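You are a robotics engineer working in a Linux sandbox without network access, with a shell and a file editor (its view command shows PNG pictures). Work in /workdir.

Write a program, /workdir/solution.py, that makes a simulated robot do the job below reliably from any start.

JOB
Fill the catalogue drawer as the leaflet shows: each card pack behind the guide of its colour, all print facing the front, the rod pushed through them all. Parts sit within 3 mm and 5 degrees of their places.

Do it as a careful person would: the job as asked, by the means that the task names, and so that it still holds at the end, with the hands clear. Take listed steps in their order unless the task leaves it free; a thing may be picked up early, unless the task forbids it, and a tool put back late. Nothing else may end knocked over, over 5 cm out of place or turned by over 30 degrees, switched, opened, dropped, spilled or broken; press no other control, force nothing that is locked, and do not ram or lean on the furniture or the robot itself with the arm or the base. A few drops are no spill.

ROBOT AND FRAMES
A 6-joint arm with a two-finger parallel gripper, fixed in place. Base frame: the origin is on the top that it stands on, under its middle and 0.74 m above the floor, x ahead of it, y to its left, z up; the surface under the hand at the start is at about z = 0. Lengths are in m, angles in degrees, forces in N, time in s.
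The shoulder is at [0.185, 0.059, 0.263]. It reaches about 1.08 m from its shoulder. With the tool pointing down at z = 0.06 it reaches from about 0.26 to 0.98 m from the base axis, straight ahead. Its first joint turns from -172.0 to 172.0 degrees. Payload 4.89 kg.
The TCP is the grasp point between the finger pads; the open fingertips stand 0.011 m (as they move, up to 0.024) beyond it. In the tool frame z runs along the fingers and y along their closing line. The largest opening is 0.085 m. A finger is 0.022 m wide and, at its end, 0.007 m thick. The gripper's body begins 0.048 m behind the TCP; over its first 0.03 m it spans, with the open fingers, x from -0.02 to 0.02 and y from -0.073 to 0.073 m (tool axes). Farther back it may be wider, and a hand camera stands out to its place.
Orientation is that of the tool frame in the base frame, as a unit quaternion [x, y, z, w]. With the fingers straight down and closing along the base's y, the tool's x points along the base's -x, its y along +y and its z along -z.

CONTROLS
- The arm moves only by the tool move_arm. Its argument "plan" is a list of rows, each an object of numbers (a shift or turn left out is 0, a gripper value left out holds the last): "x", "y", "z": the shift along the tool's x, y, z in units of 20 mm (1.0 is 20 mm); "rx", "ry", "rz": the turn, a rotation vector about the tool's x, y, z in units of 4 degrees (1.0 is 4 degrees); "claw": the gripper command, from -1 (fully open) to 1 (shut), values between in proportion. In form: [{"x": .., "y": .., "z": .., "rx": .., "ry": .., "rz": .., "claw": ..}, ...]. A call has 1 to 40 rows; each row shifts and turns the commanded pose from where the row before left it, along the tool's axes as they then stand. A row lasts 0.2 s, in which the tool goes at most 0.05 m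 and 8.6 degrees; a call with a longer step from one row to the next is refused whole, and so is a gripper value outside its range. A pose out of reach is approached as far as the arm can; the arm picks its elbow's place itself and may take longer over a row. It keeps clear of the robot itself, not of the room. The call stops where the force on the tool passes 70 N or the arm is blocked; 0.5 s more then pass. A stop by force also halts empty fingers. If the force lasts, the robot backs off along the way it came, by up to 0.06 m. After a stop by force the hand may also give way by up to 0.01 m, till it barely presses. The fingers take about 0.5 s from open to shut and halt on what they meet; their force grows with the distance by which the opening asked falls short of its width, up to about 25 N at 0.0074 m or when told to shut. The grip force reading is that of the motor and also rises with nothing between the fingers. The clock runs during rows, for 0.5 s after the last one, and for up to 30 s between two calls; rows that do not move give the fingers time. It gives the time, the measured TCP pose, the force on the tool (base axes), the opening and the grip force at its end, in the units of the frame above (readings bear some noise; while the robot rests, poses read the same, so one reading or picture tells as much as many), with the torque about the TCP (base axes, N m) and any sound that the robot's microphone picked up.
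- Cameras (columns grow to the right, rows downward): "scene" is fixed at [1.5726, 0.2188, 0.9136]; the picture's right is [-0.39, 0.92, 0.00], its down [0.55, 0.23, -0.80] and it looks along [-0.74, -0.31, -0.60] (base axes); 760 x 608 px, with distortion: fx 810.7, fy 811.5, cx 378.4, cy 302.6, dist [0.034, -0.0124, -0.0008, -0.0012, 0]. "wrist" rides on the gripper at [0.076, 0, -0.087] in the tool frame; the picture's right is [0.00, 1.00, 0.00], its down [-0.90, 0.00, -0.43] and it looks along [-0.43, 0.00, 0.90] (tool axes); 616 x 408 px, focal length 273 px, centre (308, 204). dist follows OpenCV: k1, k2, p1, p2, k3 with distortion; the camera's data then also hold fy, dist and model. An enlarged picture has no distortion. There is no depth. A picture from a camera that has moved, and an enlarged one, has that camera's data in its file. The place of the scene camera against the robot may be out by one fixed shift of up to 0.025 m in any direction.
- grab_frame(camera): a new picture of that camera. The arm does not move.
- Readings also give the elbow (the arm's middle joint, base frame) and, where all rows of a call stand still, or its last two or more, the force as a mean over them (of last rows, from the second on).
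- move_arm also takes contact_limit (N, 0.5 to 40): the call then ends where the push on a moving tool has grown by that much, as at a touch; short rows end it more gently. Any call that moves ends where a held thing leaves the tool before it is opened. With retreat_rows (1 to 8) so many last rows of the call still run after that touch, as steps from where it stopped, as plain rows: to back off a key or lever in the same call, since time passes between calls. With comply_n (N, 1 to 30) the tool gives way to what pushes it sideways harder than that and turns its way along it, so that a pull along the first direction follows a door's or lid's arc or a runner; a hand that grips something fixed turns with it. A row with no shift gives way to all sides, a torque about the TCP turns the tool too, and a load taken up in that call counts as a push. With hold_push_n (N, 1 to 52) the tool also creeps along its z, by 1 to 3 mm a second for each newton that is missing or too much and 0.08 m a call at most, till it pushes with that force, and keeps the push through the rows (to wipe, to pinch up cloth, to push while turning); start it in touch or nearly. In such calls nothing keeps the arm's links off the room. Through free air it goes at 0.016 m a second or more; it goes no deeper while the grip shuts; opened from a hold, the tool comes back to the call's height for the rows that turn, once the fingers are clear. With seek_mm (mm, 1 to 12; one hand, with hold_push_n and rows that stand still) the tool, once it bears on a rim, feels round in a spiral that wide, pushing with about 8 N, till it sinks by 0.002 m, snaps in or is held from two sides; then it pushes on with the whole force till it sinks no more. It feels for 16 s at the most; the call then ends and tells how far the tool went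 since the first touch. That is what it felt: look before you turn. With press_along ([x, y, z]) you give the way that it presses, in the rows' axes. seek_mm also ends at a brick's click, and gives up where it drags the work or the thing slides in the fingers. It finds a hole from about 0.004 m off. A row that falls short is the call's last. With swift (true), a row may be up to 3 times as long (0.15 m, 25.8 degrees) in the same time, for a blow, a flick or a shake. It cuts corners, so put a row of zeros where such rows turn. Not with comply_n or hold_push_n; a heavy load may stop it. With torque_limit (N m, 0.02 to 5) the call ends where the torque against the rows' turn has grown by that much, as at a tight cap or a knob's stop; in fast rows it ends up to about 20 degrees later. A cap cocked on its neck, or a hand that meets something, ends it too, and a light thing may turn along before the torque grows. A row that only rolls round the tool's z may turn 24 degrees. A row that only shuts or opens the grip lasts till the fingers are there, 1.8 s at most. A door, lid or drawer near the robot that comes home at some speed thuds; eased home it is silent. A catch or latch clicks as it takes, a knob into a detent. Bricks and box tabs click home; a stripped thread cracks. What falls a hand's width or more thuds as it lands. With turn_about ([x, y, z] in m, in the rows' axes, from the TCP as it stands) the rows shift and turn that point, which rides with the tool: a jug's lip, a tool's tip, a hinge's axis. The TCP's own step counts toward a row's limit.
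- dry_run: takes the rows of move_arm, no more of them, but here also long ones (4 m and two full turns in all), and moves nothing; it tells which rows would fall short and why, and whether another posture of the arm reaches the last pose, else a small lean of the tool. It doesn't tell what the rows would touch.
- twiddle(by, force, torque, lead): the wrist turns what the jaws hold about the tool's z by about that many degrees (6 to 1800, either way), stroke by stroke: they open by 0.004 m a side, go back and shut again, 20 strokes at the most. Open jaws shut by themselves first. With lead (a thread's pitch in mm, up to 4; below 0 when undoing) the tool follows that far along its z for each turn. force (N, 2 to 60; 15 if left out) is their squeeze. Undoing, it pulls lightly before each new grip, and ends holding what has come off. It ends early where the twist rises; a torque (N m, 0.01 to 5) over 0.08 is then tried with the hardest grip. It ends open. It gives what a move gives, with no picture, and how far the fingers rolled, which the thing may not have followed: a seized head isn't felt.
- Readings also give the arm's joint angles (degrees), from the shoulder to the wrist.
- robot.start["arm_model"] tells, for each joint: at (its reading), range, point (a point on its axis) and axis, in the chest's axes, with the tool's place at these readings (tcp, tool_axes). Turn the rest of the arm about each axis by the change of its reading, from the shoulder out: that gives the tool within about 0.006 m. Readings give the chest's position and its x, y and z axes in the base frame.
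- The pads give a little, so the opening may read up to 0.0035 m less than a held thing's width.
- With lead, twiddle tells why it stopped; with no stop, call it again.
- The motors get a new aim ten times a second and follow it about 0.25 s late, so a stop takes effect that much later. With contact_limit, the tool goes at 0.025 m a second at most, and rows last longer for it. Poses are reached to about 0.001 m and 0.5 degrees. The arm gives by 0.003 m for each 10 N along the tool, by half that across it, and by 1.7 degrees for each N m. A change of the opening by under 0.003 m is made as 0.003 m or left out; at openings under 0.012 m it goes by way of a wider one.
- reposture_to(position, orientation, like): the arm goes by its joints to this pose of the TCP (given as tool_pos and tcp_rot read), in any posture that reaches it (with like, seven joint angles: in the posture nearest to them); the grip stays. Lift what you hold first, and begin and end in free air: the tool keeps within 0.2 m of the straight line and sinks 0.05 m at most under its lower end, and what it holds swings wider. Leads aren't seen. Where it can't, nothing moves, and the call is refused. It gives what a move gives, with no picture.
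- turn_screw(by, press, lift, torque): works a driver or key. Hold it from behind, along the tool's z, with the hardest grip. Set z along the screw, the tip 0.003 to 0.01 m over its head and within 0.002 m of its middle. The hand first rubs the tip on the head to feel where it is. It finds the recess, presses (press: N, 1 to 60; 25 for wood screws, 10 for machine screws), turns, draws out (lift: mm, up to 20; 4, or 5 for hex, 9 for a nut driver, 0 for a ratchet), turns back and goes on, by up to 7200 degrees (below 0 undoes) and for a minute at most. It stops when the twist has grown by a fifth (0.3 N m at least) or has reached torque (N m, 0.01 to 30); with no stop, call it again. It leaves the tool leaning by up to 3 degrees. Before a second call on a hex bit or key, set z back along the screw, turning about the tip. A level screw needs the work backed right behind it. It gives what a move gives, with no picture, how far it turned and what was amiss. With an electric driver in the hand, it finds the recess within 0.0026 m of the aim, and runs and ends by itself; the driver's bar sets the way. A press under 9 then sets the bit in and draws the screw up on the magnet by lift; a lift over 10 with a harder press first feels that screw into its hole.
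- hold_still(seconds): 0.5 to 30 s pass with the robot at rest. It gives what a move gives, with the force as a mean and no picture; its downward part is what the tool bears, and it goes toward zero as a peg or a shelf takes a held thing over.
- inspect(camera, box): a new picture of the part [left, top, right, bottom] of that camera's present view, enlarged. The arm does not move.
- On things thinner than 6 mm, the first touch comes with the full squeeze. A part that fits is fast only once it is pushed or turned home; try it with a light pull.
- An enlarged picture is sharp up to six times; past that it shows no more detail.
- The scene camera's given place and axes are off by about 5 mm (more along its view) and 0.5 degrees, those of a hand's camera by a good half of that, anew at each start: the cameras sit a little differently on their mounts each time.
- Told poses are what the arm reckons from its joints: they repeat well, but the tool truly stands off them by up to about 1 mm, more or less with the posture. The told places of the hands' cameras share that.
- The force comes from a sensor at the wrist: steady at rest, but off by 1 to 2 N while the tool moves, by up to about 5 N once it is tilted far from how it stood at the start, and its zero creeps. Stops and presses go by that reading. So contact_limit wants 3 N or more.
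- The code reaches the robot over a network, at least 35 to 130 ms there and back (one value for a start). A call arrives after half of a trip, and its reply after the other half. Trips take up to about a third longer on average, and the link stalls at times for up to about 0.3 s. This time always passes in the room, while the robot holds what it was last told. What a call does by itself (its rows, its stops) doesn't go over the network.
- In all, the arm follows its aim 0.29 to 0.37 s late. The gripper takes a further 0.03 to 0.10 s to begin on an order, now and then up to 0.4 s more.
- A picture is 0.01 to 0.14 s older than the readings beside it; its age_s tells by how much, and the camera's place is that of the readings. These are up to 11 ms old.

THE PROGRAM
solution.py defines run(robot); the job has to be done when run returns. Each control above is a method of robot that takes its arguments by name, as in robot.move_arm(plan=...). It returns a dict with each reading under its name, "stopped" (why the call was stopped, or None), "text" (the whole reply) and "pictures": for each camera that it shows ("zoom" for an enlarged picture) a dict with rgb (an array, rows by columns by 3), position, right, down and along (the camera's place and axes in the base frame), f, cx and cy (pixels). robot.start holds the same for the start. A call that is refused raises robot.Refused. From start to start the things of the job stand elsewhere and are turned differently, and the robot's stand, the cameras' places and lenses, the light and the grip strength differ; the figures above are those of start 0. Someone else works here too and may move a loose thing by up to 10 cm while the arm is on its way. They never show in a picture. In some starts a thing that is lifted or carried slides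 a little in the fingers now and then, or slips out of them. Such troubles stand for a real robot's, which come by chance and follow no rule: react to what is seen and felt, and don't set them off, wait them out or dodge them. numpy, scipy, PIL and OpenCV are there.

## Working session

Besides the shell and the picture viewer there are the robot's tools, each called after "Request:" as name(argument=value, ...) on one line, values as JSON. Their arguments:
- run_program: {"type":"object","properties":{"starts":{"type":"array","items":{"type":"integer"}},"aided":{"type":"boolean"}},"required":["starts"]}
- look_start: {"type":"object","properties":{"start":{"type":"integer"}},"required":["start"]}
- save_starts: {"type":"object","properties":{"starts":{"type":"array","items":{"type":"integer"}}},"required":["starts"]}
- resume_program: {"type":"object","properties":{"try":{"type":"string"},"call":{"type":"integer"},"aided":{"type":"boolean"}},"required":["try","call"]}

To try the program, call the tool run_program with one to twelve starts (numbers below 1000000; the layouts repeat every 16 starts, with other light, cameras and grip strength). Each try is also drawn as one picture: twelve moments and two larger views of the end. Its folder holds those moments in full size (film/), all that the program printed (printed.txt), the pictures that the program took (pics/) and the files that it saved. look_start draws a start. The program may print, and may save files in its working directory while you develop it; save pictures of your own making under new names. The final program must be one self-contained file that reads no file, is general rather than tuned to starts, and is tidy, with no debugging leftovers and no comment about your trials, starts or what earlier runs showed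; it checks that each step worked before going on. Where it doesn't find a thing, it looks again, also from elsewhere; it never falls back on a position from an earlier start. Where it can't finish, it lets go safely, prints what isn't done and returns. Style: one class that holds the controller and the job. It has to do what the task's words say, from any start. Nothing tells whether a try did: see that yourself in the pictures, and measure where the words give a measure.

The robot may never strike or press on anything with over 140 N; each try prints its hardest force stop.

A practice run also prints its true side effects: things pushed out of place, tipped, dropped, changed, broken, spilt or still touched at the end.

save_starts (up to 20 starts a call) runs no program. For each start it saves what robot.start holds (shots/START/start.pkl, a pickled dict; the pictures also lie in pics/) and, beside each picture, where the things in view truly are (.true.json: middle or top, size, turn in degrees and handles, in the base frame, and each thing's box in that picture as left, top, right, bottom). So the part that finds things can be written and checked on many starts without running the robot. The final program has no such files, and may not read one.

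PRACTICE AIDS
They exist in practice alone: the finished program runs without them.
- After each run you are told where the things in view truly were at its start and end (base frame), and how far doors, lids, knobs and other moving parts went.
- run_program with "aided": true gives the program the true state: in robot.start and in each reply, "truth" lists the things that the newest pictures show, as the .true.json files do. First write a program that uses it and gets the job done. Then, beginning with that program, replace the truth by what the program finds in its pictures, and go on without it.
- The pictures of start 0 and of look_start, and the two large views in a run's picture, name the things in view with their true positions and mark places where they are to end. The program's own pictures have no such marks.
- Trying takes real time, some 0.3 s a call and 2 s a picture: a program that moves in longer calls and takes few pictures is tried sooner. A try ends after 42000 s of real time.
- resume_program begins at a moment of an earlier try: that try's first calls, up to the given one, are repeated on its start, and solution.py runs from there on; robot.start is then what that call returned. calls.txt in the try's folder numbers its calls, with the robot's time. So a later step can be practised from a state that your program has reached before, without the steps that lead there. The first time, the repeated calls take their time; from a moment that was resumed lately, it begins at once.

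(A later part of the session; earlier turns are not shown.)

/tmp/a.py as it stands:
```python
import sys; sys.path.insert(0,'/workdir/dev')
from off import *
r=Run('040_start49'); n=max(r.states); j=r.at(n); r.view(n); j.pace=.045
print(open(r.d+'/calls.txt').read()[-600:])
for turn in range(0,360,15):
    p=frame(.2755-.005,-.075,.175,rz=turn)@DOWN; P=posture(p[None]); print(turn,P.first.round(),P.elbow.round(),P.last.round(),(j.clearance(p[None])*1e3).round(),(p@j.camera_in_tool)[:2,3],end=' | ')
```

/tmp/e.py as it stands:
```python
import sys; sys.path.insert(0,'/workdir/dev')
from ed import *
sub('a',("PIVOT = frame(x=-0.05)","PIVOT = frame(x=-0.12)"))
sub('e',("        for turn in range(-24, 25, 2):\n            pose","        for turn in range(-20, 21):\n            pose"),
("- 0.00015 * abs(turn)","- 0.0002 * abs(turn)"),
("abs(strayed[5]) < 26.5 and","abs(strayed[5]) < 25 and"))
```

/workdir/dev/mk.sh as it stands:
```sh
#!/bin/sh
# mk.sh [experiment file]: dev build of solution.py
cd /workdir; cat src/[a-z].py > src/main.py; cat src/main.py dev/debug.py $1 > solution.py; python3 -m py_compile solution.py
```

```bash
cd /workdir && cat src/c.py
```

```text
    # ------------------------------------------------------------------------------ handling

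    def release_height(self, name, grasp):
        """How far over its seat a part is when the fingertips come down to the guide behind it."""
        if name not in PACKS[1:]:
            return 0.0
        tips = apply(grasp, [(-0.011, 0, FINGERTIP), (0.011, 0, FINGERTIP)])
        return BOARD_HEIGHT + 0.0018 - tips[:, 2].min()

    def fits_drawer(self, name, grasp):
        """Whether a part that is held like this can be set into its seat."""
        seat = self.poses["drawer"] @ SEATS[name] @ grasp
        lowest, opening = self.release_height(name, grasp), THICKNESS[name] + 0.004
        poses = np.array([raised(seat, lowest + z) for z in (0, 0.01, 0.11)])
        return (grasp[2, 2] < -0.8 and reachable(*poses)
                and self.clearance(poses, [name], opening, bare=True).min() > 0.0008)

    def can_take(self, name, grasp):
        poses = np.array([drawn_back(self.poses[name] @ grasp, d) for d in (0, 0.01, 0.02)])
        opening = width_at(name, grasp) + FINGER_ROOM
        return reachable(*poses) and self.clearance(poses, [name], opening).min() > 0.002

    def choose_grasp(self, name):
        """A grasp that takes a part from where it is straight into its seat, or None."""
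        if name in PACKS:
            places = [(20 * abs(x), x, PACK_HEIGHT - 0.012) for x in np.linspace(-0.05, 0.05, 41)]
        else:
            places = [(cost, TAB[name.split()[0]], TAB_HEIGHT - depth)
                      for cost, depth in enumerate((0.016, 0.013, 0.01))]
        options = [(cost + abs(tilt) / 15, pinch(x, z, tilt, turn))
                   for cost, x, z in places for tilt in range(-35, 36, 5) for turn in (0, 180)]
        return next((grasp for _, grasp in sorted(options, key=lambda option: option[0])
                     if self.can_take(name, grasp) and self.fits_drawer(name, grasp)), None)

    def hover(self, name, grasp):
        self.grip(width_at(name, grasp) + FINGER_ROOM)
        self.travel(self.within_reach(drawn_back(self.poses[name] @ grasp, 0.04)))

    def close_on(self, name, grasp):
        goal, width = self.poses[name] @ grasp, width_at(name, grasp)
        if not self.feel([(drawn_back(goal, 0.02), 0.01), (goal, 0.005)]):
            self.lose(name, "is in the fingers' way")
        if by_edges(grasp) or name == "rod" and apply(grasp, (0, 0, FINGERTIP))[2] > -0.003:
            # The fingertips have to touch what the part lies on, and go deeper as they close.
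            self.grip(width + 0.005)
            self.feel([(goal @ frame(z=0.004), 0.0005)], 3)
            self.grip(width - 0.009)
        else:
            self.grip(0)
        if not max(width - 0.004, 0.0015) < self.opening < width + 0.002:
            self.grip(self.opening + 0.01)
            self.lose(name, "isn't between the fingers")
        self.held, self.grasp, self.taken_from = name, grasp, self.poses[name]
        self.in_hand = inv(self.aim) @ self.taken_from

    def pick(self, name, grasp, spread):
        """Look once more from close by, then close the fingers on the thing."""
        self.hover(name, grasp)
        camera = "wrist" if self.aim[2, 2] < -0.3 else "scene"
        if not self.refit([self.close_view(camera, self.outline(name))], name, spread,
                          self.poses[name], least=0.5 if name == "rod" else GOOD_MATCH):
            self.lose(name)
        self.close_on(name, grasp)

    def lift(self, height):
        start = self.aim[2, 3]
        if not (self.rise(start + min(height, 0.025), 0.008) and self.rise(start + height)):
            raise RuntimeError("the hand is held back")

    def release(self, room=0.004):
        self.held = None
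        self.grip(self.opening + room)
        self.move(drawn_back(self.aim, 0.025), 0.008)
        self.rise(0.2)

    def set_down(self, place):
        goal = place @ inv(self.in_hand)
        self.travel(raised(goal, 0.05))
        self.feel([(raised(goal, 0.008), 0.005), (raised(goal, -0.002), 0.001)])
        self.release(FINGER_ROOM)

    def carry(self, name, grasp, place):
        self.hover(name, grasp)
        self.close_on(name, grasp)
        self.lift(0.06)
        self.set_down(place)

    def put_back(self):
        """Set the held thing down where it was taken from or, failing that, where the hand is."""
        try:
            self.set_down(self.taken_from)
        except RuntimeError:
            if self.held:
                self.feel([(raised(self.aim, -self.aim[2, 3]), 0.004)])
                self.release(FINGER_ROOM)

    # --------------------------------------------------------------------- packs and guides

    def over_seat(self, height, forward=0.0, aside=0.0, turn=0.0):
        """The tool pose that puts the held part that far above, ahead of and beside its seat."""
        seat = self.poses["drawer"] @ SEATS[self.held]
        return seat @ frame(aside, -forward, height, rz=turn) @ inv(self.in_hand)

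    def off_seat(self, name):
        return between(self.poses["drawer"] @ SEATS[name], self.poses[name])

    def foot_ends(self):
        """Where both ends of the held part's lower edge are, from the middle of its seat."""
        return apply(frame(*self.off_seat(self.held)), [(-0.065, 0, 0), (0.065, 0, 0)])

    def check_drawer(self, views):
        if not self.refit(views, "drawer", ON_TABLE / 2, level(self.poses["drawer"])):
            self.lose("drawer")

    def check_hold(self, drawer_too=True):
        """Measure how the held thing sits in the fingers, and where the drawer is."""
        part, drawer = self.outline(self.held), self.outline("drawer")
        views = [self.close_view("scene", np.r_[part, drawer]), self.close_view("wrist", part)]
        if drawer_too:
            self.check_drawer([views[0], self.close_view("wrist", drawer)])
        guesses = [self.tool @ frame(z=0.015, rx=roll) @ frame(z=-0.015) @ self.in_hand
                   for roll in ([0] if self.held == "rod" else [0, -3, 3])]
        if not self.refit(views, self.held, IN_FINGERS, *guesses):
            raise RuntimeError(f"the {self.held} doesn't sit in the fingers as it should")
        self.in_hand = inv(self.tool) @ self.poses[self.held]

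    def lower_pack(self):
        """Pass in front of the last guide's tab, then go down between the drawer's walls."""
        rim, end = RIM - FLOOR, self.release_height(self.held, inv(self.in_hand))
        self.feel([(self.over_seat(0.104, 0.003), 0.008), (self.over_seat(0.07, 0.003), 0.005),
                   (self.over_seat(rim + 0.004), 0.005), (self.over_seat(rim - 0.003), 0.002),
                   (self.over_seat(end + 0.001), 0.004)])
        if self.foot_ends()[:, 2].max() > end + 0.004:
            raise RuntimeError(f"the {self.held} met something on its way down")
        aside, behind_seat, _ = self.foot_ends().mean(0)
        if np.hypot(aside, behind_seat) > 0.0006:
            self.feel([(self.over_seat(end + 0.001, behind_seat, -aside), 0.001)])

    def enter_grooves(self, aside):
        """Ease the guide past the rim with a wiggle that dies away; tell whether it is in."""
        rim, beats = RIM - FLOOR, np.arange(39)
        heights = np.interp(beats, [0, 30, 38], [rim + 0.0015, rim - 0.002, rim - 0.005])
        fading = np.minimum((38 - beats) / 8, 1)
        swings = np.sin(np.outer(beats, [1.1, 0.5, 0.75])) * fading[:, None]
        wiggle = swings * [0.0023, 0.001, 0.7] + [0, aside, 0]
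        self.feel([(self.over_seat(rim + 0.003), 0.002)])
        self.follow([self.over_seat(z, *rest) for z, rest in zip(heights, wiggle)], contact_limit=9)
        self.check_hold(drawer_too=False)
        return self.foot_ends()[:, 2].max() < rim - 0.001

    def lower_guide(self):
        above = RIM - FLOOR + 0.006
        if not self.feel([(self.over_seat(0.09, 0.001), 0.008), (self.over_seat(above), 0.005)]):
            raise RuntimeError(f"the {self.held} met something on its way down")
        # The end that is farther from the fingers jams when it rubs, so keep off its side.
        aside = 0.012 * inv(self.in_hand)[0, 3]
        for _ in range(5):
            self.check_hold()
            if self.enter_grooves(aside):
                for more in np.sign(aside) * np.array([0, 0.0008, -0.0008]):
                    legs = (self.foot_ends()[:, 2].mean(), 0.001), (0.006, 0.003), (0.0005, 0.002)
                    self.feel([(self.over_seat(z, 0, aside + more), pace) for z, pace in legs], 7)
                    if self.foot_ends()[:, 2].max() < 0.005:
                        return
            self.move(raised(self.aim, above - self.foot_ends()[:, 2].min()), 0.005)
        raise RuntimeError(f"the {self.held} doesn't go into its grooves")

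    def in_seat(self, name, tolerance=0.003):
        seat, middle = self.poses["drawer"] @ SEATS[name], frame(*SHAPES[name].bounds.mean(0))
        off = between(seat @ middle, self.poses[name] @ middle)
        off[2] = max(off[2], 0)
        return norm(off[:3]) < tolerance and norm(off[3:]) < 5

    def sits_right(self, views, name, tolerance=0.003):
        return (self.refit(views, name, IN_SEAT, self.poses["drawer"] @ SEATS[name])
                and self.in_seat(name, tolerance))

    def locate_part(self, name):
        if name in GUIDES and name not in self.poses:
            self.locate_guides()
        if name in self.last_seen or name not in self.poses:
            self.locate_fallen(name)
        elif name in PACKS:
            self.locate_pack(name)
        else:
            self.locate_guide(name)

    def take_part(self, name):
        for _ in range(5):
            self.last_seen[name] = self.poses[name]
            grasp = self.choose_grasp(name)
            if grasp is not None:
                self.pick(name, grasp, ON_TABLE / 2 if name in PACKS else IN_SLOT)
                return self.lift(CARRY_HEIGHT + FLOOR)
            grasps = self.possible_grasps(name)
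            if grasps:
                self.lay_at_edge(name, grasps)
            else:
                self.drag_clear(name)
        raise RuntimeError(f"there is no way to grip the {name}")

    def seat_part(self, name):
        self.travel(self.over_seat(CARRY_HEIGHT))
        self.check_hold()
        if name in PACKS:
            self.lower_pack()
        else:
            self.lower_guide()
        self.release()
        # A pack has some play between its guides till the rod has centred it.
        tolerance = 0.0045 if name in PACKS else 0.003
        views = [self.close_view(camera, self.outline("drawer")) for camera in ("wrist", "scene")]
        if not (self.sits_right(views, name, tolerance)
                or self.sits_right(views + self.locate_drawer(), name, tolerance)):
            self.lose(name, "doesn't sit in its place")

    def file_part(self, name):
        if "drawer" not in self.poses:
            self.locate_drawer()
        if self.held and not self.fits_drawer(name, self.grasp):
            self.put_back()
        if not self.held:
            self.locate_part(name)
            if not self.in_seat(name):
                self.take_part(name)
        if self.held:
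            self.seat_part(name)
        self.seated.append(name)
```

```bash
cd /workdir && cat src/d.py src/e.py
```

```text
    # ------------------------------------------------------------------------- fallen parts

    def right_way_up(self, views, name, poses):
        """For each pose, how well the guide's tab or the pack's hole shows where it would be."""
        if name in GUIDES:
            tabs = apply_all(poses, self.random.uniform(*SHAPES[name].boxes[1], (60, 3)))
            return self.coloured(views, self.colour_maps(views, name), tabs).mean(1)
        discs = [[[(r * np.cos(a), y, HOLE_HEIGHT - FLOOR + r * np.sin(a)) for a in range(12)]
                  for r in (0.002, 0.007)] for y in SHAPES[name].bounds[:, 1]]
        light = self.colours_at(views, [view.rgb.max(2) + 1 for view in views],
                                np.array([apply(pose, discs) for pose in poses]))
        hole, paper = np.moveaxis(np.percentile(light, 75, axis=-1), -1, 0)
        slant = unit(apply_all(inv(poses), [self.eye(view)[:3, 3] for view in views]))[..., 1].T
        weights = np.maximum(slant[..., None] * [-1, 1], 0) ** 2
        return np.average(np.nan_to_num(1 - hole / paper), axis=(0, 2), weights=weights)

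    def fit_fallen(self, views, name, guesses):
        """Measure a part that may lie any way round; tell whether it was there."""
        if name == "rod":
            guesses = [unrolled(guess) @ frame(x, rz=turn)
                       for guess in guesses[:3] for x in (0, -0.02, 0.02) for turn in (0, 180)]
            return self.refit(views, name, FALLEN, *guesses)
        guesses = [pose for guess in guesses for pose in half_turns(name, guess)]
        if not self.refit(views, name, FALLEN, *guesses, least=0.7):
            return False
        poses, matches = zip(*[self.measure(views, name, pose, IN_SEAT)
                               for pose in half_turns(name, self.poses[name])])
        poses = np.array(poses)
        scores = matches + self.right_way_up(views, name, poses) + 0.1 * poses[:, 2, 2]
        pose = poses[scores.argmax()]
        one_sided = name in GUIDES and TAB[name.split()[0]]
        self.poses[name] = pose if one_sided else self.facing(views, name, pose)
        return True

    def look_round(self, place, reach, height):
        """Views from three sides and from the scene camera of what is within reach of a place."""
        points = place + reach * np.r_[np.eye(2, 3), -np.eye(2, 3)]
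        views = [self.look_at(points, height * apply(frame(rz=way), (0.52, 0, 1)))
                 for way in self.random.uniform(0, 60) + np.array([0, 120, 240])]
        return views + [self.close_view("scene", points)]

    def locate_fallen(self, name):
        """Search for a part where it was last seen or, if that was done, on the whole table."""
        self.grip(0.085)
        self.poses.pop(name, None)
        if name in self.last_seen:
            middle, extent = self.last_seen.pop(name)[:2, 3], (0.27, 0.27)
            views = self.look_round(np.r_[middle, 0.04], 0.2, 0.3)
        else:
            views, middle, extent = self.survey(), self.middle, (0.6, 0.45)
        places = [apply(guess, SHAPES[name].boxes[0].mean(0))
                  for guess in self.search_fallen(views, name, middle, extent, 0.008)]
        reach = SHAPES[name].bounds[1, 0] + 0.01
        while places:
            views = self.look_round(places[0], reach, 0.22)
            guesses = self.search_fallen(views, name, places[0][:2], [reach + 0.035] * 2, 0.004)
            if guesses and self.fit_fallen(views, name, guesses):
                return
            places = [place for place in places if norm(place - places[0]) > 0.08]
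        raise RuntimeError(f"the {name} isn't to be seen")

    def locate_table_edge(self):
        """Measure the table's free edge, where it passes the middle of the work area."""
        along = apply(inv(self.table), [*self.middle, 0])[0]
        stretch = apply(self.table, [(along + x, TABLE_EDGE + y, 0)
                                     for x in (-0.15, 0.15) for y in (-0.06, 0.06)])
        views = [self.look_at(stretch, y * self.table[:3, 1] + [0, 0, 0.28]) for y in (0.15, 0.03)]
        pose, match = max((self.measure(views, "table", self.table @ frame(y=y), ALONG_WALL)
                           for y in np.linspace(-0.06, 0.06, 7)), key=lambda fit: fit[1])
        if match < 0.75:
            raise RuntimeError("the table's edge isn't to be seen")
        self.table = pose

    def possible_grasps(self, name):
        """The grasps that can take a part from where it lies, the safest first."""
        pose = self.poses[name]
        ranked = sorted(spare_grasps(name), key=lambda option: option[0] + (pose @ option[1])[2, 2])
        return [grasp for _, grasp in ranked
                if (pose @ grasp)[2, 2] < -0.45 and self.can_take(name, grasp)]

    def drag_clear(self, name):
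        """Press on a part that the fingers can't get round, and draw it to where there is room."""
        def room_along(shift):
            return sum(min(self.room(edges + share * shift, ["table", name]).min(), 0.03)
                       for share in (0.2, 0.6, 1))

        shape, pose = SHAPES[name], self.poses[name]
        edges = apply(pose, shape.starts[:, :3])
        shift = max((distance * frame(rz=heading(pose) + way)[:3, 0]
                     for way in range(0, 360, 15) for distance in (0.055, 0.025)), key=room_along)
        points = apply(pose, self.random.uniform(*shape.boxes[0], (300, 3)))
        points = points[np.argsort(0.3 * norm(points - points.mean(0), axis=1) - points[:, 2])]
        for point, turn in itertools.product(points[::2], range(0, 360, 45)):
            touch = frame(*point, rz=heading(self.aim) + turn) @ pinch(0, 0)
            path = np.array([raised(touch, 0.05), touch, frame(*shift) @ touch])
            if reachable(*path) and self.clearance(path, ["table", name], 0).min() > 0.005:
                self.grip(0)
                self.travel(path[0])
                self.feel([(raised(touch, 0.025), 0.005), (raised(touch, -0.003), 0.001)])
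                self.move(frame(*shift) @ self.aim, 0.002, hold_push_n=5)
                self.lift(0.06)
                break
        self.last_seen[name] = pose
        self.locate_fallen(name)

    def way_to_edge(self, name, grasps):
        """One of the grasps, and where it can lay the part flat, jutting over the table's edge."""
        lying, along = self.poses[name], apply(inv(self.table), [*self.middle, 0])[0]
        try:
            for turn, x, roll in itertools.product((0, 90, -90, 180), (0, -0.06, -0.15), (0, 180)):
                pose = frame(rz=turn) @ frame(rx=90) @ frame(rz=roll)
                box = apply(pose, corners(SHAPES[name].bounds))
                shift = [along + x, TABLE_EDGE - OVERHANG, 0] - box.min(0)
                place = self.poses[name] = self.table @ frame(*shift) @ pose
                edges = apply(place, SHAPES[name].starts[:, :3])
                if self.room(edges, ["table", name]).min() < 0.02:
                    continue
                above = inv(place) @ raised(place, 0.006)
                grasp = next((each for each in grasps if self.can_take(name, above @ each)), None)
                if grasp is not None and (turn or self.choose_grasp(name) is not None):
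                    return grasp, place
            raise RuntimeError(f"there is no place to lay the {name} down")
        finally:
            self.poses[name] = lying

    def lay_at_edge(self, name, grasps):
        """Move a fallen part to the table's edge, where the fingers can get at both its faces."""
        self.locate_table_edge()
        grasp, place = self.way_to_edge(name, grasps)
        self.carry(name, grasp, place)
        views = self.look_round(apply(place, SHAPES[name].bounds.mean(0)), 0.075, 0.22)
        if not self.fit_fallen(views, name, [place]):
            self.lose(name)

    # ------------------------------------------------------------------------------ the rod

    def rod_at(self, depth):
        """The rod's pose when its tip is that far behind the drawer's front face."""
        return self.poses["drawer"] @ frame(x=FRONT_FACE - depth - ROD_TIP, z=HOLE_HEIGHT)

    def rod_depth(self):
        return FRONT_FACE - apply(inv(self.poses["drawer"]) @ self.poses["rod"], (ROD_TIP, 0, 0))[0]

    def stroke_end(self, grasp, depth):
        """How deep the hand can bring the rod from that depth on, without a new hold."""
        depths = np.r_[np.arange(depth, ROD_HOME, 0.003), ROD_HOME]
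        poses = np.array([self.rod_at(each) @ grasp for each in depths])
        gaps = self.clearance(poses, ["rod"], width_at("rod", grasp) + 0.005, bare=True)
        free = gaps > np.clip(gaps[0] - 0.0005, 0.0015 if depth > 0 else 0.004, 0.004)
        free &= apply(inv(self.poses["drawer"]), poses[:, :3, 3])[:, 0] > FRONT_FACE + 0.027
        return depths[max(np.cumprod(free).sum() - 1, 0)] if reachable(poses[0]) else depth

    def longest_stroke(self, holds, depth, enough):
        """Of holds given as (x, z, tilt, turn), the one that gets the rod farthest, and how far."""
        holds = [hold for hold in holds if self.can_take("rod", pinch(*hold))]
        if not holds:
            return None, depth
        ends = [self.stroke_end(pinch(*hold), depth) for hold in holds]
        best = np.argmax([(end if end < enough else enough + 0.01) - 0.0003 * abs(hold[2])
                          for hold, end in zip(holds, ends)])
        return pinch(*holds[best]), ends[best]

    def rod_grasp(self):
        """A grasp that takes the rod from where it lies well into the drawer, or None."""
        places = np.arange(-0.03, 0.045, 0.008)
        holds = itertools.product(places, [-0.006], range(0, -31, -5), (180, 0))
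        grasp, end = self.longest_stroke(holds, ROD_READY, 0.11)
        return grasp if end > 0.04 else None

    def turn_for_rod(self):
        """The least turn of the drawer that leaves the rod room in front of it."""
        drawer, options = self.poses["drawer"], []
        lane = np.array([(FRONT_FACE + x, 0, HOLE_HEIGHT) for x in np.arange(0.02, 0.27, 0.01)])
        sides = SHAPES["drawer"].starts[::4, :3]
        for turn in range(-20, 21):
            pose = drawer @ PIVOT @ frame(rz=turn) @ inv(PIVOT)
            strayed = between(drawer @ inv(self.drawer_pushed), pose)
            ahead, beside = (self.room(apply(pose, points), ["table", "drawer", *SEATS]).min()
                             for points in (lane, sides))
            if turn == 0:
                options.append((min(ahead, 0.033) + 0.003, turn, pose))
            elif abs(strayed[5]) < 25 and norm(strayed[:2]) < 0.04 and beside > 0.004:
                options.append((min(ahead, 0.033) - 0.0002 * abs(turn), turn, pose))
        try:
            for _, turn, self.poses["drawer"] in sorted(options, key=lambda option: -option[0]):
                if self.rod_grasp() is not None:
                    return turn
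            raise RuntimeError("there is no room for the rod in front of the drawer")
        finally:
            self.poses["drawer"] = drawer

    def turn_drawer(self, turn):
        """Swing the drawer's front aside by pushing on the end of its front board."""
        side = -np.sign(turn)
        touch = frame(y=side * 0.088) @ pinch(FRONT_FACE - 0.008, FRONT_TOP - 0.018, turn=-90)
        ready = self.poses["drawer"] @ frame(y=side * 0.007) @ touch
        self.grip(0)
        self.travel(raised(ready, 0.05))
        arc = [self.poses["drawer"] @ PIVOT @ frame(rz=angle) @ inv(PIVOT) @ touch
               for angle in np.linspace(0, turn, 5)]
        if self.feel([(ready, 0.008)]):
            self.feel([(pose, 0.004) for pose in arc], 25)
            self.poses["drawer"] = level(self.aim @ inv(touch))
            self.move(self.poses["drawer"] @ frame(y=side * 0.007) @ touch)
        self.lift(0.09)

    def clear_way(self):
        self.locate_drawer()
        for _ in range(5):
            turn, before = self.turn_for_rod(), self.poses["drawer"]
            if turn == 0:
                return
            self.turn_drawer(turn)
            self.locate_drawer()
            self.drawer_pushed = self.drawer_pushed @ inv(before) @ self.poses["drawer"]
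        raise RuntimeError("there is no room for the rod in front of the drawer")

    def return_rod(self):
        """Lay a fallen rod back into its cradle, where the fingers can reach well round it."""
        rest = max(level(self.poses["cradle"]) @ ROD_IN_CRADLE,
                   key=lambda pose: pose[:3, 0] @ self.poses["rod"][:3, 0])
        places, depths = (0.05, 0.03, 0.005, -0.02, 0.118, -0.08), (0.006, 0.0025, 0.0005)
        for tilt, x, depth, turn in itertools.product((0, -8, -16), places, depths, (0, 180)):
            grasp = pinch(x, -depth, tilt, turn)
            if self.can_take("rod", grasp) and reachable(rest @ grasp, raised(rest @ grasp, 0.05)):
                self.carry("rod", grasp, rest)
                return self.locate_rod()
        self.drag_clear("rod")

    def take_rod(self):
        if not self.locate_rod() and self.rod_grasp() is None:
            self.return_rod()
        self.clear_way()
        self.pick("rod", self.rod_grasp(), IN_SLOT)
        heights = np.arange(0.012, 0.05, 0.002)
        gaps = self.clearance(np.array([raised(self.aim, z) for z in heights]))
        self.lift(heights[gaps.argmax()])

    def show_rod(self):
        """Hold the rod over the drawer, across the scene camera's view, and measure it there."""
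        place = self.find("drawer")[:2, 3]
        across = heading(self.lenses["scene"].told)
        options = [frame(*place, 0.14, rz=across + turn) @ inv(self.in_hand) for turn in (0, 180)]
        self.travel(max(options, key=lambda pose: (reachable(pose), -len(sweep(self.aim, pose)))))
        self.check_hold()

    def way_to_hole(self):
        """Tool poses that bring the rod down, with its knob swung aside if need be, and in line."""
        grasp, ready, ways = inv(self.in_hand), self.rod_at(ROD_READY), []
        for swing in range(-24, 25, 2):
            beside = ready @ frame(ROD_TIP, 0, 0.005, rz=swing) @ frame(-ROD_TIP) @ grasp
            ways.append(np.r_[sweep(raised(beside, 0.11), beside, 0.005),
                              sweep(beside, ready @ grasp, 0.005)])
        return min(ways, key=lambda way: overreach(way) + 0.02 * len(way)
                   + (np.maximum(1 - self.clearance(way) / 0.02, 0) ** 3).sum())

    def start_rod(self):
        """Bring the rod's tip through the drawer's front, and on as far as one grip allows."""
        if self.held != "rod":
            self.take_rod()
        self.show_rod()
        way = self.way_to_hole()
        self.travel(way[0])
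        try:
            if not self.follow(way, contact_limit=4):
                raise RuntimeError("the rod met something on its way down")
            self.check_drawer([self.close_view("scene", self.outline("drawer"))])
            self.enter_hole()
        except RuntimeError:
            if self.held:
                self.threaded = 0.0
                self.follow(way[norm(way - self.aim, axis=(1, 2)).argmin()::-1])
            raise
        self.threaded = self.rod_depth()
        self.release()

    def enter_hole(self):
        grasp = inv(self.in_hand)
        end = self.threaded = self.stroke_end(grasp, ROD_READY)
        for y, z in 0.003 * np.array([(0, 0), (0, -1), (0, 1), (0, -2), (0, 2), (1, 0), (-1, 0)]):
            if self.feel([(self.rod_at(depth) @ frame(0, y, z) @ grasp, pace)
                          for depth, pace in ((-0.005, 0.003), (0.012, 0.0015))], 6):
                self.feel([(self.rod_at(depth) @ grasp, 0.003) for depth in (0.013, end)], 8)
                if self.rod_depth() > min(end - 0.005, 0.06):
                    return
            self.move(self.aim @ self.in_hand @ frame(x=self.rod_depth() + 0.005) @ grasp, 0.005)
        raise RuntimeError("the rod doesn't go into its hole")

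    def resting_rod(self, depth):
        """The threaded rod's pose: its knob hangs down as far as the holes or the table let it."""
        sag = np.degrees(min(2 * HOLE_PLAY / max(depth - 0.008, 0.008), 0.0092 / (0.25 - depth)))
        hole = frame(FRONT_FACE, 0, HOLE_HEIGHT - HOLE_PLAY, ry=sag if depth < 0.175 else 0)
        return self.poses["drawer"] @ hole @ frame(x=-depth - ROD_TIP)

    def gauge_rod(self):
        """Measure how deep the rod is in: about where it was left or, failing that, anywhere."""
        if "drawer" not in self.poses:
            self.locate_drawer()
        for depths in ([self.threaded], np.linspace(0.015, ROD_HOME, 15)):
            guess = self.poses["rod"] = self.resting_rod(depths[0])
            outside = boxes_mm((1000 * (ROD_TIP + depths[0]), 130, -20, 20, 0, 9))[0]
            views = [self.look_at(apply(guess, corners(outside)), guess[:3, :3] @ (0.05, y, 0.24))
                     for y in (-0.06, 0.06)]
            self.check_drawer([self.close_view("scene", self.outline("drawer"))])
            if self.refit(views, "rod", IN_HOLE, *map(self.resting_rod, depths)):
                self.threaded = min(self.rod_depth(), ROD_HOME)
                self.poses["rod"] = self.resting_rod(self.threaded)
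                return
        self.threaded = 0.0
        self.lose("rod")

    def push_knob(self):
        """Where there is no room to hold the rod, push on its end with the fingers shut."""
        self.grip(0)
        first, last = self.poses["rod"] @ frame(x=0.005), self.resting_rod(ROD_HOME + 0.003)
        touches = [pinch(ROD_KNOB + 0.013, -0.003, tilt, turn)
                   for tilt in (10, 0, -10, -20) for turn in (180, 0)]
        for share, touch in itertools.product((1, 0.6, 0.3), touches):
            path = sweep(first @ touch, last @ touch, 0.0015)
            path = path[:int(share * len(path))]
            above = raised(path[0], 0.04)
            if reachable(above, *path) and self.clearance(path, ["rod"]).min() > 0.002:
                self.travel(above)
                if self.feel([(path[0], 0.005)]):
                    self.follow(path, contact_limit=5)
                    self.poses["rod"] = self.tool @ inv(touch)
                    self.threaded = min(self.rod_depth(), ROD_HOME)
                    self.move(self.poses["rod"] @ frame(x=0.003) @ touch)
                return self.lift(0.12)
        raise RuntimeError("there is no room to push the rod")

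    def advance_rod(self):
        """Take a new hold, lift the rod level so that it doesn't drag the packs, and push it on.

        Tells whether that stroke was meant to bring it home.
        """
        places = [*np.arange(ROD_COLLAR - 0.018, ROD_TIP + self.threaded + 0.035, -0.012), ROD_KNOB]
        holds = itertools.product(places, [-0.004], range(30, -31, -10), (180, 0))
        grasp, end = self.longest_stroke(holds, self.threaded, ROD_HOME)
        if end < min(self.threaded + 0.01, ROD_HOME):
            self.push_knob()
            return True
        self.hover("rod", grasp)
        self.close_on("rod", grasp)
        legs = [(self.threaded, 0.002), (max(self.threaded, end - 0.005), 0.003),
                (end + 0.003 * (end == ROD_HOME), 0.0007)]
        try:
            self.feel([(raised(self.rod_at(depth), -0.001) @ grasp, pace)
                       for depth, pace in legs], 5)
        finally:
            self.poses["rod"] = self.tool @ inv(grasp)
            self.threaded = min(self.rod_depth(), ROD_HOME)
        self.release()
        return end == ROD_HOME

    def thread_rod(self):
        if self.threaded <= 0:
            self.start_rod()
        self.gauge_rod()
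        for _ in range(8):
            last_stroke = self.advance_rod()
            self.gauge_rod()
            if last_stroke and self.threaded > ROD_HOME - 0.002:
                self.seated.append("rod")
                return
        raise RuntimeError("the rod doesn't go all the way in")

    # ------------------------------------------------------------------------------ the job

    def persist(self, step, *arguments):
        """Do a step; after a setback, draw back and go at it again."""
        for tries_left in range(4, -1, -1):
            try:
                return step(*arguments)
            except RuntimeError as trouble:
                if not tries_left:
                    raise
                print(f"Trying again: {trouble}.")
                self.rise(0.23)

    def check_all(self):
        views = self.locate_drawer() + [self.close_view("scene", self.outline("drawer"))]
        self.seated = ["rod"] + [name for name in PARTS if self.sits_right(views, name)]

    def let_go(self):
        try:
            if self.held:
                self.put_back()
            self.rise(0.23)
        except (RuntimeError, self.robot.Refused) as trouble:
            print(f"While letting go: {trouble}.")

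    def run(self):
        try:
            self.persist(self.get_bearings)
            for name in PARTS:
                self.persist(self.file_part, name)
            self.persist(self.thread_rod)
            self.persist(self.check_all)
        except (RuntimeError, self.robot.Refused) as trouble:
            print(f"Stopping: {trouble}.")
            self.let_go()
        missing = [name for name in (*PARTS, "rod") if name not in self.seated]
        print(f"Not in place: {', '.join(missing)}." if missing else "The drawer is filled.")


def run(robot):
    DrawerJob(robot).run()
```

```bash
cd /workdir && sed -n 308,536p src/a.py
```

```text
def by_edges(grasp):
    return abs(grasp[2, 1]) > 0.7


def width_at(name, grasp):
    """How wide a thing is where the fingers hold it."""
    if by_edges(grasp):
        return SHAPES[name].boxes[0, 1, 2]
    on_knob = name == "rod" and apply(grasp, (0, 0, FINGERTIP))[0] > ROD_COLLAR
    return KNOB_WIDTH if on_knob else THICKNESS[name]


def posture(poses):
    """Four of the joints' angles, and spheres round the forearm and wrist, for tool poses."""
    along, across = poses[:, :3, 2], poses[:, :3, 0]
    wrist = poses[:, :3, 3] - WRIST_TO_TCP * along - SHOULDER
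    camera = apply_all(poses, HAND_SPHERES[4:5, :3])[:, 0] - SHOULDER
    radius = np.maximum(norm(wrist[:, :2], axis=1), WRIST_SIDE)
    first = np.arctan2(wrist[:, 1], wrist[:, 0]) - np.arcsin(WRIST_SIDE / radius)
    side = np.c_[-np.sin(first), np.cos(first), 0 * first]
    back = unit(np.cross(side, along))
    forearm_end = wrist + WRIST_AHEAD * back - WRIST_SIDE * side
    cosine = ((forearm_end ** 2).sum(1) - UPPER_ARM ** 2 - FOREARM ** 2) / (2 * UPPER_ARM * FOREARM)
    last = np.arctan2((np.cross(back, across) * along).sum(1), (back * across).sum(1))
    bend = np.arccos(np.clip(cosine, -1, 1))
    forearm = (np.tan(bend / 2)[:, None] * np.cross(forearm_end, side) - forearm_end) / 2
    spheres = np.stack([forearm / 2, forearm / 4, -0.01 * side, 0.06 * side, WRIST_SIDE * side], 1)
    return SimpleNamespace(first=np.degrees(first), elbow=np.degrees(bend), last=np.degrees(last),
                           camera_gap=norm(np.cross(camera, side), axis=1),
                           sideways=np.degrees(np.arcsin(0.999 * (along * side).sum(1))),
                           spheres=SHOULDER + forearm_end[:, None] + spheres)


def overreach(poses):
    """By how many degrees in all the poses pass the joints' limits."""
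    joints = posture(np.array(poses))
    return np.maximum([-105.7 - joints.first, 17 - joints.elbow, joints.elbow - 157.5,
                       abs(joints.sideways) - 58, abs(joints.last) - 171,
                       25 - 200 * joints.camera_gap], 0).sum()


def reachable(*poses):
    return overreach(poses) == 0


def sweep(start, goal, pace=0.045):
    """Poses along a straight line, turning the way that keeps the last joint in its range."""
    joints = posture(np.array([start, goal]))
    spin = np.diff(joints.first - joints.last)[0]
    rest = between(frame(rz=spin) @ start, goal)[3:]
    shift = goal[:3, 3] - start[:3, 3]
    turn_pace = min(8.0, 400 * pace)
    count = int(np.ceil(max(norm(shift) / pace, (abs(spin) + norm(rest)) / turn_pace, 0.5)))
    share = np.arange(1, count + 1)[:, None] / count
    poses = frames(share * [0, 0, 0, 0, 0, spin]) @ start @ frames(share * np.r_[0, 0, 0, rest])
    poses[:, :3, 3] = start[:3, 3] + share * shift
    return poses


# ---------------------------------------------------------------------------------- pictures


def project(view, points):
    """Pixels of points that are given in the camera's axes."""
    return points[..., :2] / np.maximum(points[..., 2:], 1e-3) * view.focal + view.centre


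def in_picture(view, pixels, margin):
    return ((pixels > margin) & (pixels < view.size - 1 - margin)).all(-1)


def sample(image, pixels):
    return cv2.remap(image, pixels.astype(np.float32), None, cv2.INTER_LINEAR,
                     borderMode=cv2.BORDER_REPLICATE)


def scan_edges(view, to_camera, starts, ends, span):
    """Look for edges on a line across each piece of a model's edge, span to either side.

    Gives the steps along that line in pixels, the clarity (0 to 1) and exact place of the edge at
    each step, and how many pixels the piece moves with each number of its pose and the camera's.
    """
    local = apply(to_camera, starts)
    pixels = project(view, local)
    tangents = unit(project(view, apply(to_camera, ends)) - pixels)
    normals = tangents @ [[0, 1], [-1, 0]]
    scale = view.focal / np.maximum(local[:, 2], 0.02)
    count = np.ceil(2 * max(span * scale.mean(), 2)) + 2
    steps = 0.5 * np.arange(-count, count + 1)
    line = pixels[:, None] + steps[:, None] * normals[:, None]
    profile = sum(sample(view.image, line + d * tangents[:, None]) for d in (-1.5, 0, 1.5)) / 3
    contrast = norm(profile[:, 2:] - profile[:, :-2], axis=2)
    before, peak, after = contrast[:, :-2], contrast[:, 1:-1], contrast[:, 2:]
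    fine = np.clip(0.25 * (before - after) / np.minimum(before - 2 * peak + after, -1e-6), -1, 1)
    plane = np.c_[normals, -(normals * (pixels - view.centre)).sum(1) / view.focal]
    own = plane @ to_camera[:3, :3]
    slopes = np.c_[own, np.radians(np.cross(starts, own)),
                   -plane, np.radians(np.cross(plane, local))] * scale[:, None]
    clarity = ((peak >= after) & (peak > before)) * np.clip(peak / 6 - 0.5, 0, 1)
    return SimpleNamespace(steps=steps[2:-2], places=steps[2:-2] + fine, scale=scale.mean(),
                           clarity=clarity, slopes=slopes, pieces=np.arange(len(starts)))


def importance(scans, free):
    """Each piece's share in fixing the pose: a short end may count as much as a long side."""
    slopes = [scan.slopes * free / scan.scale / 0.001 for scan in scans]
    every = np.concatenate(slopes)
    doubt = inv(every.T @ every / len(every) + 0.3 * np.eye(12))
    shares = [(part @ doubt * part).sum(1) + 0.5 for part in slopes]
    return [part / sum(map(np.sum, shares)) for part in shares]


def settle(scans, free, total):
    """A robust least-squares step onto the nearest edges, and the share that lie on one."""
    normal, pull, match = np.eye(12), -total, 0.0
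    for scan, share in zip(scans, importance(scans, free)):
        best = scan.pieces, (scan.clarity / (1 + (2 * scan.places / scan.steps[0]) ** 2)).argmax(1)
        offsets, clarity = scan.places[best], scan.clarity[best]
        noise = np.hypot(0.4, 0.00015 * scan.scale)
        match += share @ (clarity * np.exp(-0.5 * (offsets / (noise + 0.0005 * scan.scale)) ** 2))
        weights = clarity / (1 + (offsets / noise / 2) ** 2) ** 2 * min(1, 40 / len(offsets))
        slopes = scan.slopes * free / noise
        normal = normal + slopes.T @ (weights[:, None] * slopes)
        pull = pull + slopes.T @ (weights * offsets / noise)
    return np.linalg.solve(normal, pull), match


def balanced(rgb, grey):
    """The picture in units of the grey, with overexposed white kept white."""
    colours, glare = rgb / grey, np.clip((rgb - 225) / 20, 0, 1)
    return colours + glare * (1.05 * colours.max(2, keepdims=True) - colours)


def colour_map(view, grey, name, shade):
    """How well each pixel has a thing's colour (0 to 1); NaN on the robot's dark parts.

    A pixel that is only too dark gets the value of shade.
    """
    hue, saturation, value = cv2.split(cv2.cvtColor(balanced(view.rgb, grey), cv2.COLOR_RGB2HSV))
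    middle, tolerance, least, most, dark, bright = COLOURS[name]
    margin = np.minimum.reduce([(tolerance - abs((hue - middle + 180) % 360 - 180)) / 6,
                                (saturation - least) / 0.08, (most - saturation) / 0.08,
                                np.maximum((value - dark) / (bright - dark), shade) - 0.5])
    if name == "leaflet":
        margin = cv2.morphologyEx(margin, cv2.MORPH_CLOSE, np.ones((25, 25)))
    if name == "rod":
        margin = cv2.dilate(margin, np.ones((7, 7)))
    return np.where((value < 0.55) & (saturation < 0.25), np.nan, np.clip(margin + 0.5, 0, 1))


class DrawerJob:
    """The arm's controller, what it knows of the table, and the steps of the job."""

    def __init__(self, robot):
        self.robot = robot
        self.random = np.random.default_rng(0)
        self.held = None
        self.grasp = None
        self.in_hand = None
        self.taken_from = None
        self.pace = 0.045
        self.read(robot.start)
        self.aim = self.tool
        self.mounts = {"wrist": np.eye(4), "scene": np.eye(4)}
        self.lenses = {name: self.as_view(name, robot.start["pictures"][name])
                       for name in self.mounts}
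        self.camera_in_tool = inv(self.tool) @ self.lenses["wrist"].told
        scene = self.lenses["scene"].told
        self.middle = scene[:2, 3] + scene[:2, 2] * (0.05 - scene[2, 3]) / scene[2, 2]
        self.grey = {}
        self.poses = {}
        self.leaflet = None
        self.table = None
        self.seated = []
        self.frontward = None
        self.drawer_pushed = np.eye(4)
        self.last_seen = {}
        self.threaded = 0.0

    # ------------------------------------------------------------------------------- motion

    def read(self, reply):
        self.tool = np.eye(4)
        self.tool[:3, :3] = Rotation.from_quat(reply["tcp_rot"]).as_matrix()
        self.tool[:3, 3] = reply["tool_pos"]
        self.opening = reply["gripper_width"]
        self.force = np.array(reply["wrist_force"])
        self.stopped = reply.get("stopped")
        if self.held:
            self.poses[self.held] = self.tool @ self.in_hand
            width = width_at(self.held, inv(self.in_hand))
            if self.opening < max(0.4 * width, width - 0.007):
                name, self.held = self.held, None
                self.lose(name, "slipped out of the fingers")

    def lose(self, name, how="isn't where it was"):
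        """Forget where a thing is, so that it is searched for, and break off the step."""
        if name in self.poses:
            self.last_seen[name] = self.poses.pop(name)
        raise RuntimeError(f"the {name} {how}")

    def follow(self, path, **options):
        """Run through the poses; tell whether the arm got to the end without a stop."""
        for begin in range(0, len(path), 39):
            poses = np.array([self.aim, *path[begin:begin + 39]])
            rows = [between(a, b) / [0.02, 0.02, 0.02, 4, 4, 4] for a, b in zip(poses, poses[1:])]
            plan = [dict(zip(("x", "y", "z", "rx", "ry", "rz"), map(float, row))) for row in rows]
            reply = self.robot.move_arm(plan=plan + [{"x": 0.0}], **options)
            self.read(reply)
            self.aim = poses[-1]
            miss = between(self.aim, self.tool)
            if self.stopped or norm(miss[:3]) > 0.008 or norm(miss[3:]) > 3:
                line = np.concatenate([sweep(a, b, 0.0005) for a, b in zip(poses, poses[1:])])
                apart = line - self.tool
                off = norm(apart[:, :3, 3], axis=1) + norm(apart, axis=(1, 2)) / 20
                self.aim = line[off.argmin()] if off.min() < 0.0025 else self.tool
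                return False
            # The commanded pose isn't told: let its estimate drift toward the readings.
            if norm(self.force) < 5:
                self.aim = self.aim @ frame(*0.1 * miss)
        return True

    def move(self, goal, pace=0.045, **options):
        return self.follow(sweep(self.aim, goal, pace), **options)

    def feel(self, legs, limit=4):
        """Go through (pose, pace) legs, ending at a touch; tell whether nothing was touched."""
```

```bash
cd /workdir && cat dev/debug.py; cat dev/b.sh; cat dev/offs.py; ls runs | tail -5
```

```text
# ======================= development only =======================
import time as _time, pickle as _pickle, traceback as _tb
np.set_printoptions(suppress=True, linewidth=220, precision=2)
_LOG = open('log.txt', 'w')
def P(*a): print(*a, file=_LOG, flush=True)
_NAMES = {"catalogue drawer": "drawer", "brass drawer rod": "rod", "rod cradle": "cradle", "slotted stand": "stand", "leaflet": "leaflet"}
for _c in ORDER: _NAMES[_c + " card pack"] = _c + " pack"; _NAMES[_c + " guide board"] = _c + " guide"
def MM(v): return np.round(np.asarray(v) * [1e3, 1e3, 1e3, 1, 1, 1], 2)
class Spy:
    def __init__(s, r): s.r = r; s.start = r.start; s.Refused = r.Refused; s.T = {}; s.n = 0; s.clock = 0; s.take(r.start)
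    def take(s, d):
        for t in d.get('truth', None) or []:
            if t['name'] in _NAMES: s.T[_NAMES[t['name']]] = t
        s.clock = d.get('clock', s.clock)
    def __getattr__(s, k):
        def f(**kw):
            s.n += 1
            d = getattr(s.r, k)(**kw); s.take(d); s.last = d
            if k == 'move_arm':
                extra = {a: b for a, b in d.items() if 'sound' in a or 'heard' in a}
                P(f"  #{s.n} t={s.clock:.0f} move {len(kw['plan'])} {({a: b for a, b in kw.items() if a != 'plan'} or '')} p={np.round(np.array(d['tool_pos'])*1e3,1)} w={d['gripper_width']*1e3:.1f} F={d['wrist_force']} M={d['moment']}", d['stopped'] or '', extra or '', ' '.join(l for l in d['text'].splitlines() if 'short' in l or 'reach' in l or 'hear' in l or 'thud' in l)[:250])
            return d
        return f
class Dev(DrawerJob):
    def __init__(s, robot):
        s.states = []
        spy = Spy(robot)
        if len(robot.start.get('pictures', {})) < 2:
            spy.start = dict(robot.start, pictures={c: robot.grab_frame(camera=c)['pictures'][c] for c in ('scene', 'wrist')})
            if 'tool_pos' not in spy.start: spy.start = dict(robot.hold_still(seconds=0.5), pictures=spy.start['pictures'])
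        super().__init__(spy)
        if 'RESUME' in globals():
            import base64
            st = _pickle.loads(base64.b64decode(RESUME))
            if isinstance(st, list): st = min(st, key=lambda q: norm(q['tool'] - s.tool))
            for k, v in st.items():
                if k == 'T': spy.T = v
                elif k not in ('n', 'camera', 'tool', 'opening'): setattr(s, k, v)
            if s.table is None and s.leaflet is not None: s.table = frame(*s.leaflet[:2, 3], rz=90 * round(heading(s.leaflet) / 90))
    def err(s, name, pose):
        t = s.robot.T.get(name)
        if t is None: return ''
        c = apply(pose, SHAPES[name].bounds.mean(0) * [0, 0, 1]) if name != 'leaflet' else apply(pose, [0, .021, .133])
        return f"ERR {np.round((c - t['centre']) * 1e3, 1)} yaw {(heading(pose) - t['yaw'] + 180) % 360 - 180:.1f} tilt {t.get('tilt')}"
    def state(s):
        return dict(mounts=dict(s.mounts), poses=dict(s.poses), leaflet=s.leaflet, table=s.table, last_seen=dict(s.last_seen), grey=dict(s.grey), seated=list(s.seated), held=s.held, in_hand=s.in_hand, tool=s.tool, opening=s.opening, middle=s.middle, aim=s.aim, frontward=s.frontward, drawer_pushed=s.drawer_pushed, grasp=s.grasp, taken_from=s.taken_from, threaded=getattr(s, 'threaded', 0))
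    def as_view(s, camera, picture):
        v = super().as_view(camera, picture); v.n = s.robot.n
        if hasattr(s, 'threaded'):
            s.states.append(dict(s.state(), n=v.n, camera=camera, T=dict(s.robot.T)))
            _pickle.dump(s.states, open('states.pkl', 'wb'))
        return v
    def measure(s, views, name, guess, *a, **k):
        t = _time.process_time(); pose, match = super().measure(views, name, guess, *a, **k)
        P(f"measure{'0' if k.get('hunts') == 0 else ''} {name} pics {[v.n for v in views]} match {match:.2f} moved {MM(between(guess, pose))} {s.err(name, pose)} cpu {_time.process_time() - t:.1f}")
        return pose, match
    def search(s, views, name, *a, **k):
        t = _time.process_time(); pose, score = super().search(views, name, *a, **k)
        P(f"search {name} score {score:.2f} at {pose[:3, 3] * 1e3} {s.err(name, pose)} cpu {_time.process_time() - t:.1f}")
        return pose, score
    def search_fallen(s, views, name, *a, **k):
        t = _time.process_time(); r = super().search_fallen(views, name, *a, **k)
        P(f"search_fallen {name} n {len(r)} {s.err(name, r[0]) if r else ''} cpu {_time.process_time() - t:.1f}")
        return r
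    def calibrate(s, views, *a):
        t = _time.process_time(); m = super().calibrate(views, *a)
        P(f"calibrate {views[0].camera} pics {[v.n for v in views]} mount {MM(between(np.eye(4), s.mounts[views[0].camera]))} {s.err('drawer', s.poses['drawer'])} cpu {_time.process_time() - t:.1f}")
        return m
    def facing(s, views, name, pose):
        inks = [[round(float(s.ink(v, name, p)), 2) for v in views] for p in (pose, pose @ ABOUT)]
        P('ink', name, inks)
        pose = super().facing(views, name, pose); P('facing', name, s.err(name, pose)); return pose
    def check_hold(s, *a, **k):
        r = super().check_hold(*a, **k)
        P('HOLD', s.held, 'tool in part', MM(between(DOWN if s.in_hand[0, 0] > 0 else ABOUT @ DOWN, inv(s.in_hand))), 'vs seat', MM(between(s.poses['drawer'] @ SEATS[s.held], s.poses[s.held])))
        return r
    def feel(s, *a, **k):
        r = super().feel(*a, **k)
        if s.held: P('    feel', r, 'vs seat', MM(between(s.poses['drawer'] @ SEATS[s.held], s.poses[s.held])))
        return r
    def sits_right(s, views, name, *a):
        r = super().sits_right(views, name, *a)
        m = frame(*SHAPES[name].bounds.mean(0))
        P('SITS', name, r, MM(between(s.poses['drawer'] @ SEATS[name] @ m, s.poses[name] @ m)) if name in s.poses else '')
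        if name != 'rod' and name in s.poses: P('  back ink', [round(float(s.ink(v, name, s.poses[name] @ ABOUT)), 2) for v in views])
        return r
    def close_on(s, name, g):
        P('CLOSE', name, apply(g, (0, 0, FINGERTIP)) * 1e3, 'along', g[:3, 2], 'dir', np.sign(g[0, 0])); return super().close_on(name, g)
    def choose_grasp(s, name):
        g = super().choose_grasp(name)
        if g is not None: P('GRASP', name, apply(g, (0, 0, FINGERTIP)) * 1e3, 'tilt', np.degrees(np.arcsin(g[0, 2])).round(), 'dir', np.sign(g[0, 0]))
        return g
def _trace(k):
    def f(s, *a, **kw):
        P(f"> {k} {[x for x in a if isinstance(x, (str, float, int))]} (after call {s.robot.n})")
        try: r = getattr(DrawerJob, k)(s, *a, **kw)
        except Exception as e: P(f"! {k}: {e!r}"); raise
        if isinstance(r, (bool, np.bool_, float)): P(f"< {k} {r}")
        return r
    setattr(Dev, k, f)
for _k in "survey get_bearings locate locate_pack locate_guides locate_rod pick file_part lower_pack lower_guide release let_go in_place clear_way thread_rod nudge set_aside stand_up turn_drawer enter_grooves start_rod take_rod show_rod check_all enter_hole gauge_rod advance_rod locate_guide push_rod_home locate_drawer locate_fallen lay_at_edge drag_clear locate_table_edge fit_fallen take_part return_rod push_knob".split():
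    if hasattr(DrawerJob, _k): _trace(_k)
def run(robot):
    job = Dev(robot)
    try: experiment(job)
    except Exception: P(_tb.format_exc()); print(_tb.format_exc()[-100:])
    T = job.robot.T
    if 'drawer' in T:
        D = frame(*T['drawer']['centre'][:2], rz=T['drawer']['yaw']); offs = {}
        if 'drawer' in job.poses and abs(between(D, job.poses['drawer'])[5]) < 1: D = frame(*D[:2, 3], rz=heading(job.poses['drawer']))
        for n in SEATS:
            if n in T: offs[n] = MM(between(D @ SEATS[n] @ frame(*SHAPES[n].bounds.mean(0) * [0, 0, 1]), frame(*T[n]['centre'], rz=T[n]['yaw'])))[[0, 1, 2, 5]]
        for n in offs:
            if norm(offs[n][:3]) < 50 or n in job.seated: P('TRUE', n, offs[n])
        w = max(offs, key=lambda n: norm(offs[n][:3])); P('WORST', w, offs[w], 'yaw', max(abs(o[3]) for o in offs.values()))
def experiment(job): job.run()
#!/bin/sh
# brief log
for d in /workdir/runs/$1; do echo "== $d"; grep -E "^[>!]|^search|^CLOSE|^HOLD|^SITS|^facing|stopped|^TRUE|Error|thud" $d/log.txt | grep -vE "^> (release|fit_f|take_part|locate_table|enter_gr|lower_|pick)|^! (take_part|file_part)|^HOLD|^TRUE|force on the tool changed" | cut -c1-${3:-170} | head -${2:-45}; done
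import sys,re,glob,numpy as np
np.set_printoptions(suppress=True,linewidth=200,precision=1)
V=lambda l:[float(x) for x in re.findall(r'\[([^\]]*)\]',l)[-1].split()]
rows=[]
for d in sorted(glob.glob('/workdir/runs/'+sys.argv[1])):
    S={};T={};feel=None;H={}
    for l in open(d+'/log.txt'):
        if l.startswith('    feel'): feel=V(l)
        m=re.match(r'(SITS|TRUE|HOLD) (\w+ pack)',l)
        if m and '[' in l:
            if m[1]=='SITS': S.setdefault(m[2],[feel]).append(V(l))
            elif m[1]=='HOLD': H[m[2]]=[float(x) for x in re.findall(r'\[([^\]]*)\]',l)[0].split()]
            else: T[m[2]]=V(l)
    for n in S:
        if len(S[n])>=3 and n in T: rows.append((d[-11:],n,[S[n][0][1],S[n][1][1],S[n][-1][1],T[n][1],S[n][1][0],S[n][-1][0],T[n][0],H[n][0],H[n][3],H[n][4]]))
A=np.array([r[2] for r in rows]); print('y: release, placed, end, true | x: placed, end, true | grasp x, roll, tilt'); print(len(A)); np.set_printoptions(precision=2); print(A.mean(0),A.std(0)); np.set_printoptions(precision=1)
for r in rows:
    if max(np.hypot(r[2][3],r[2][6]),np.hypot(r[2][2],r[2][5]))>float(sys.argv[2]): print(r[0],r[1],np.array(r[2]))
050_start61
051_start83
052_start91
053_start140
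054_start140
```

```bash
cd /workdir && cp -r src src_v54 && dev/mk.sh && tail -3 solution.py
```

```text
            if norm(offs[n][:3]) < 50 or n in job.seated: P('TRUE', n, offs[n])
        w = max(offs, key=lambda n: norm(offs[n][:3])); P('WORST', w, offs[w], 'yaw', max(abs(o[3]) for o in offs.values()))
def experiment(job): job.run()
```

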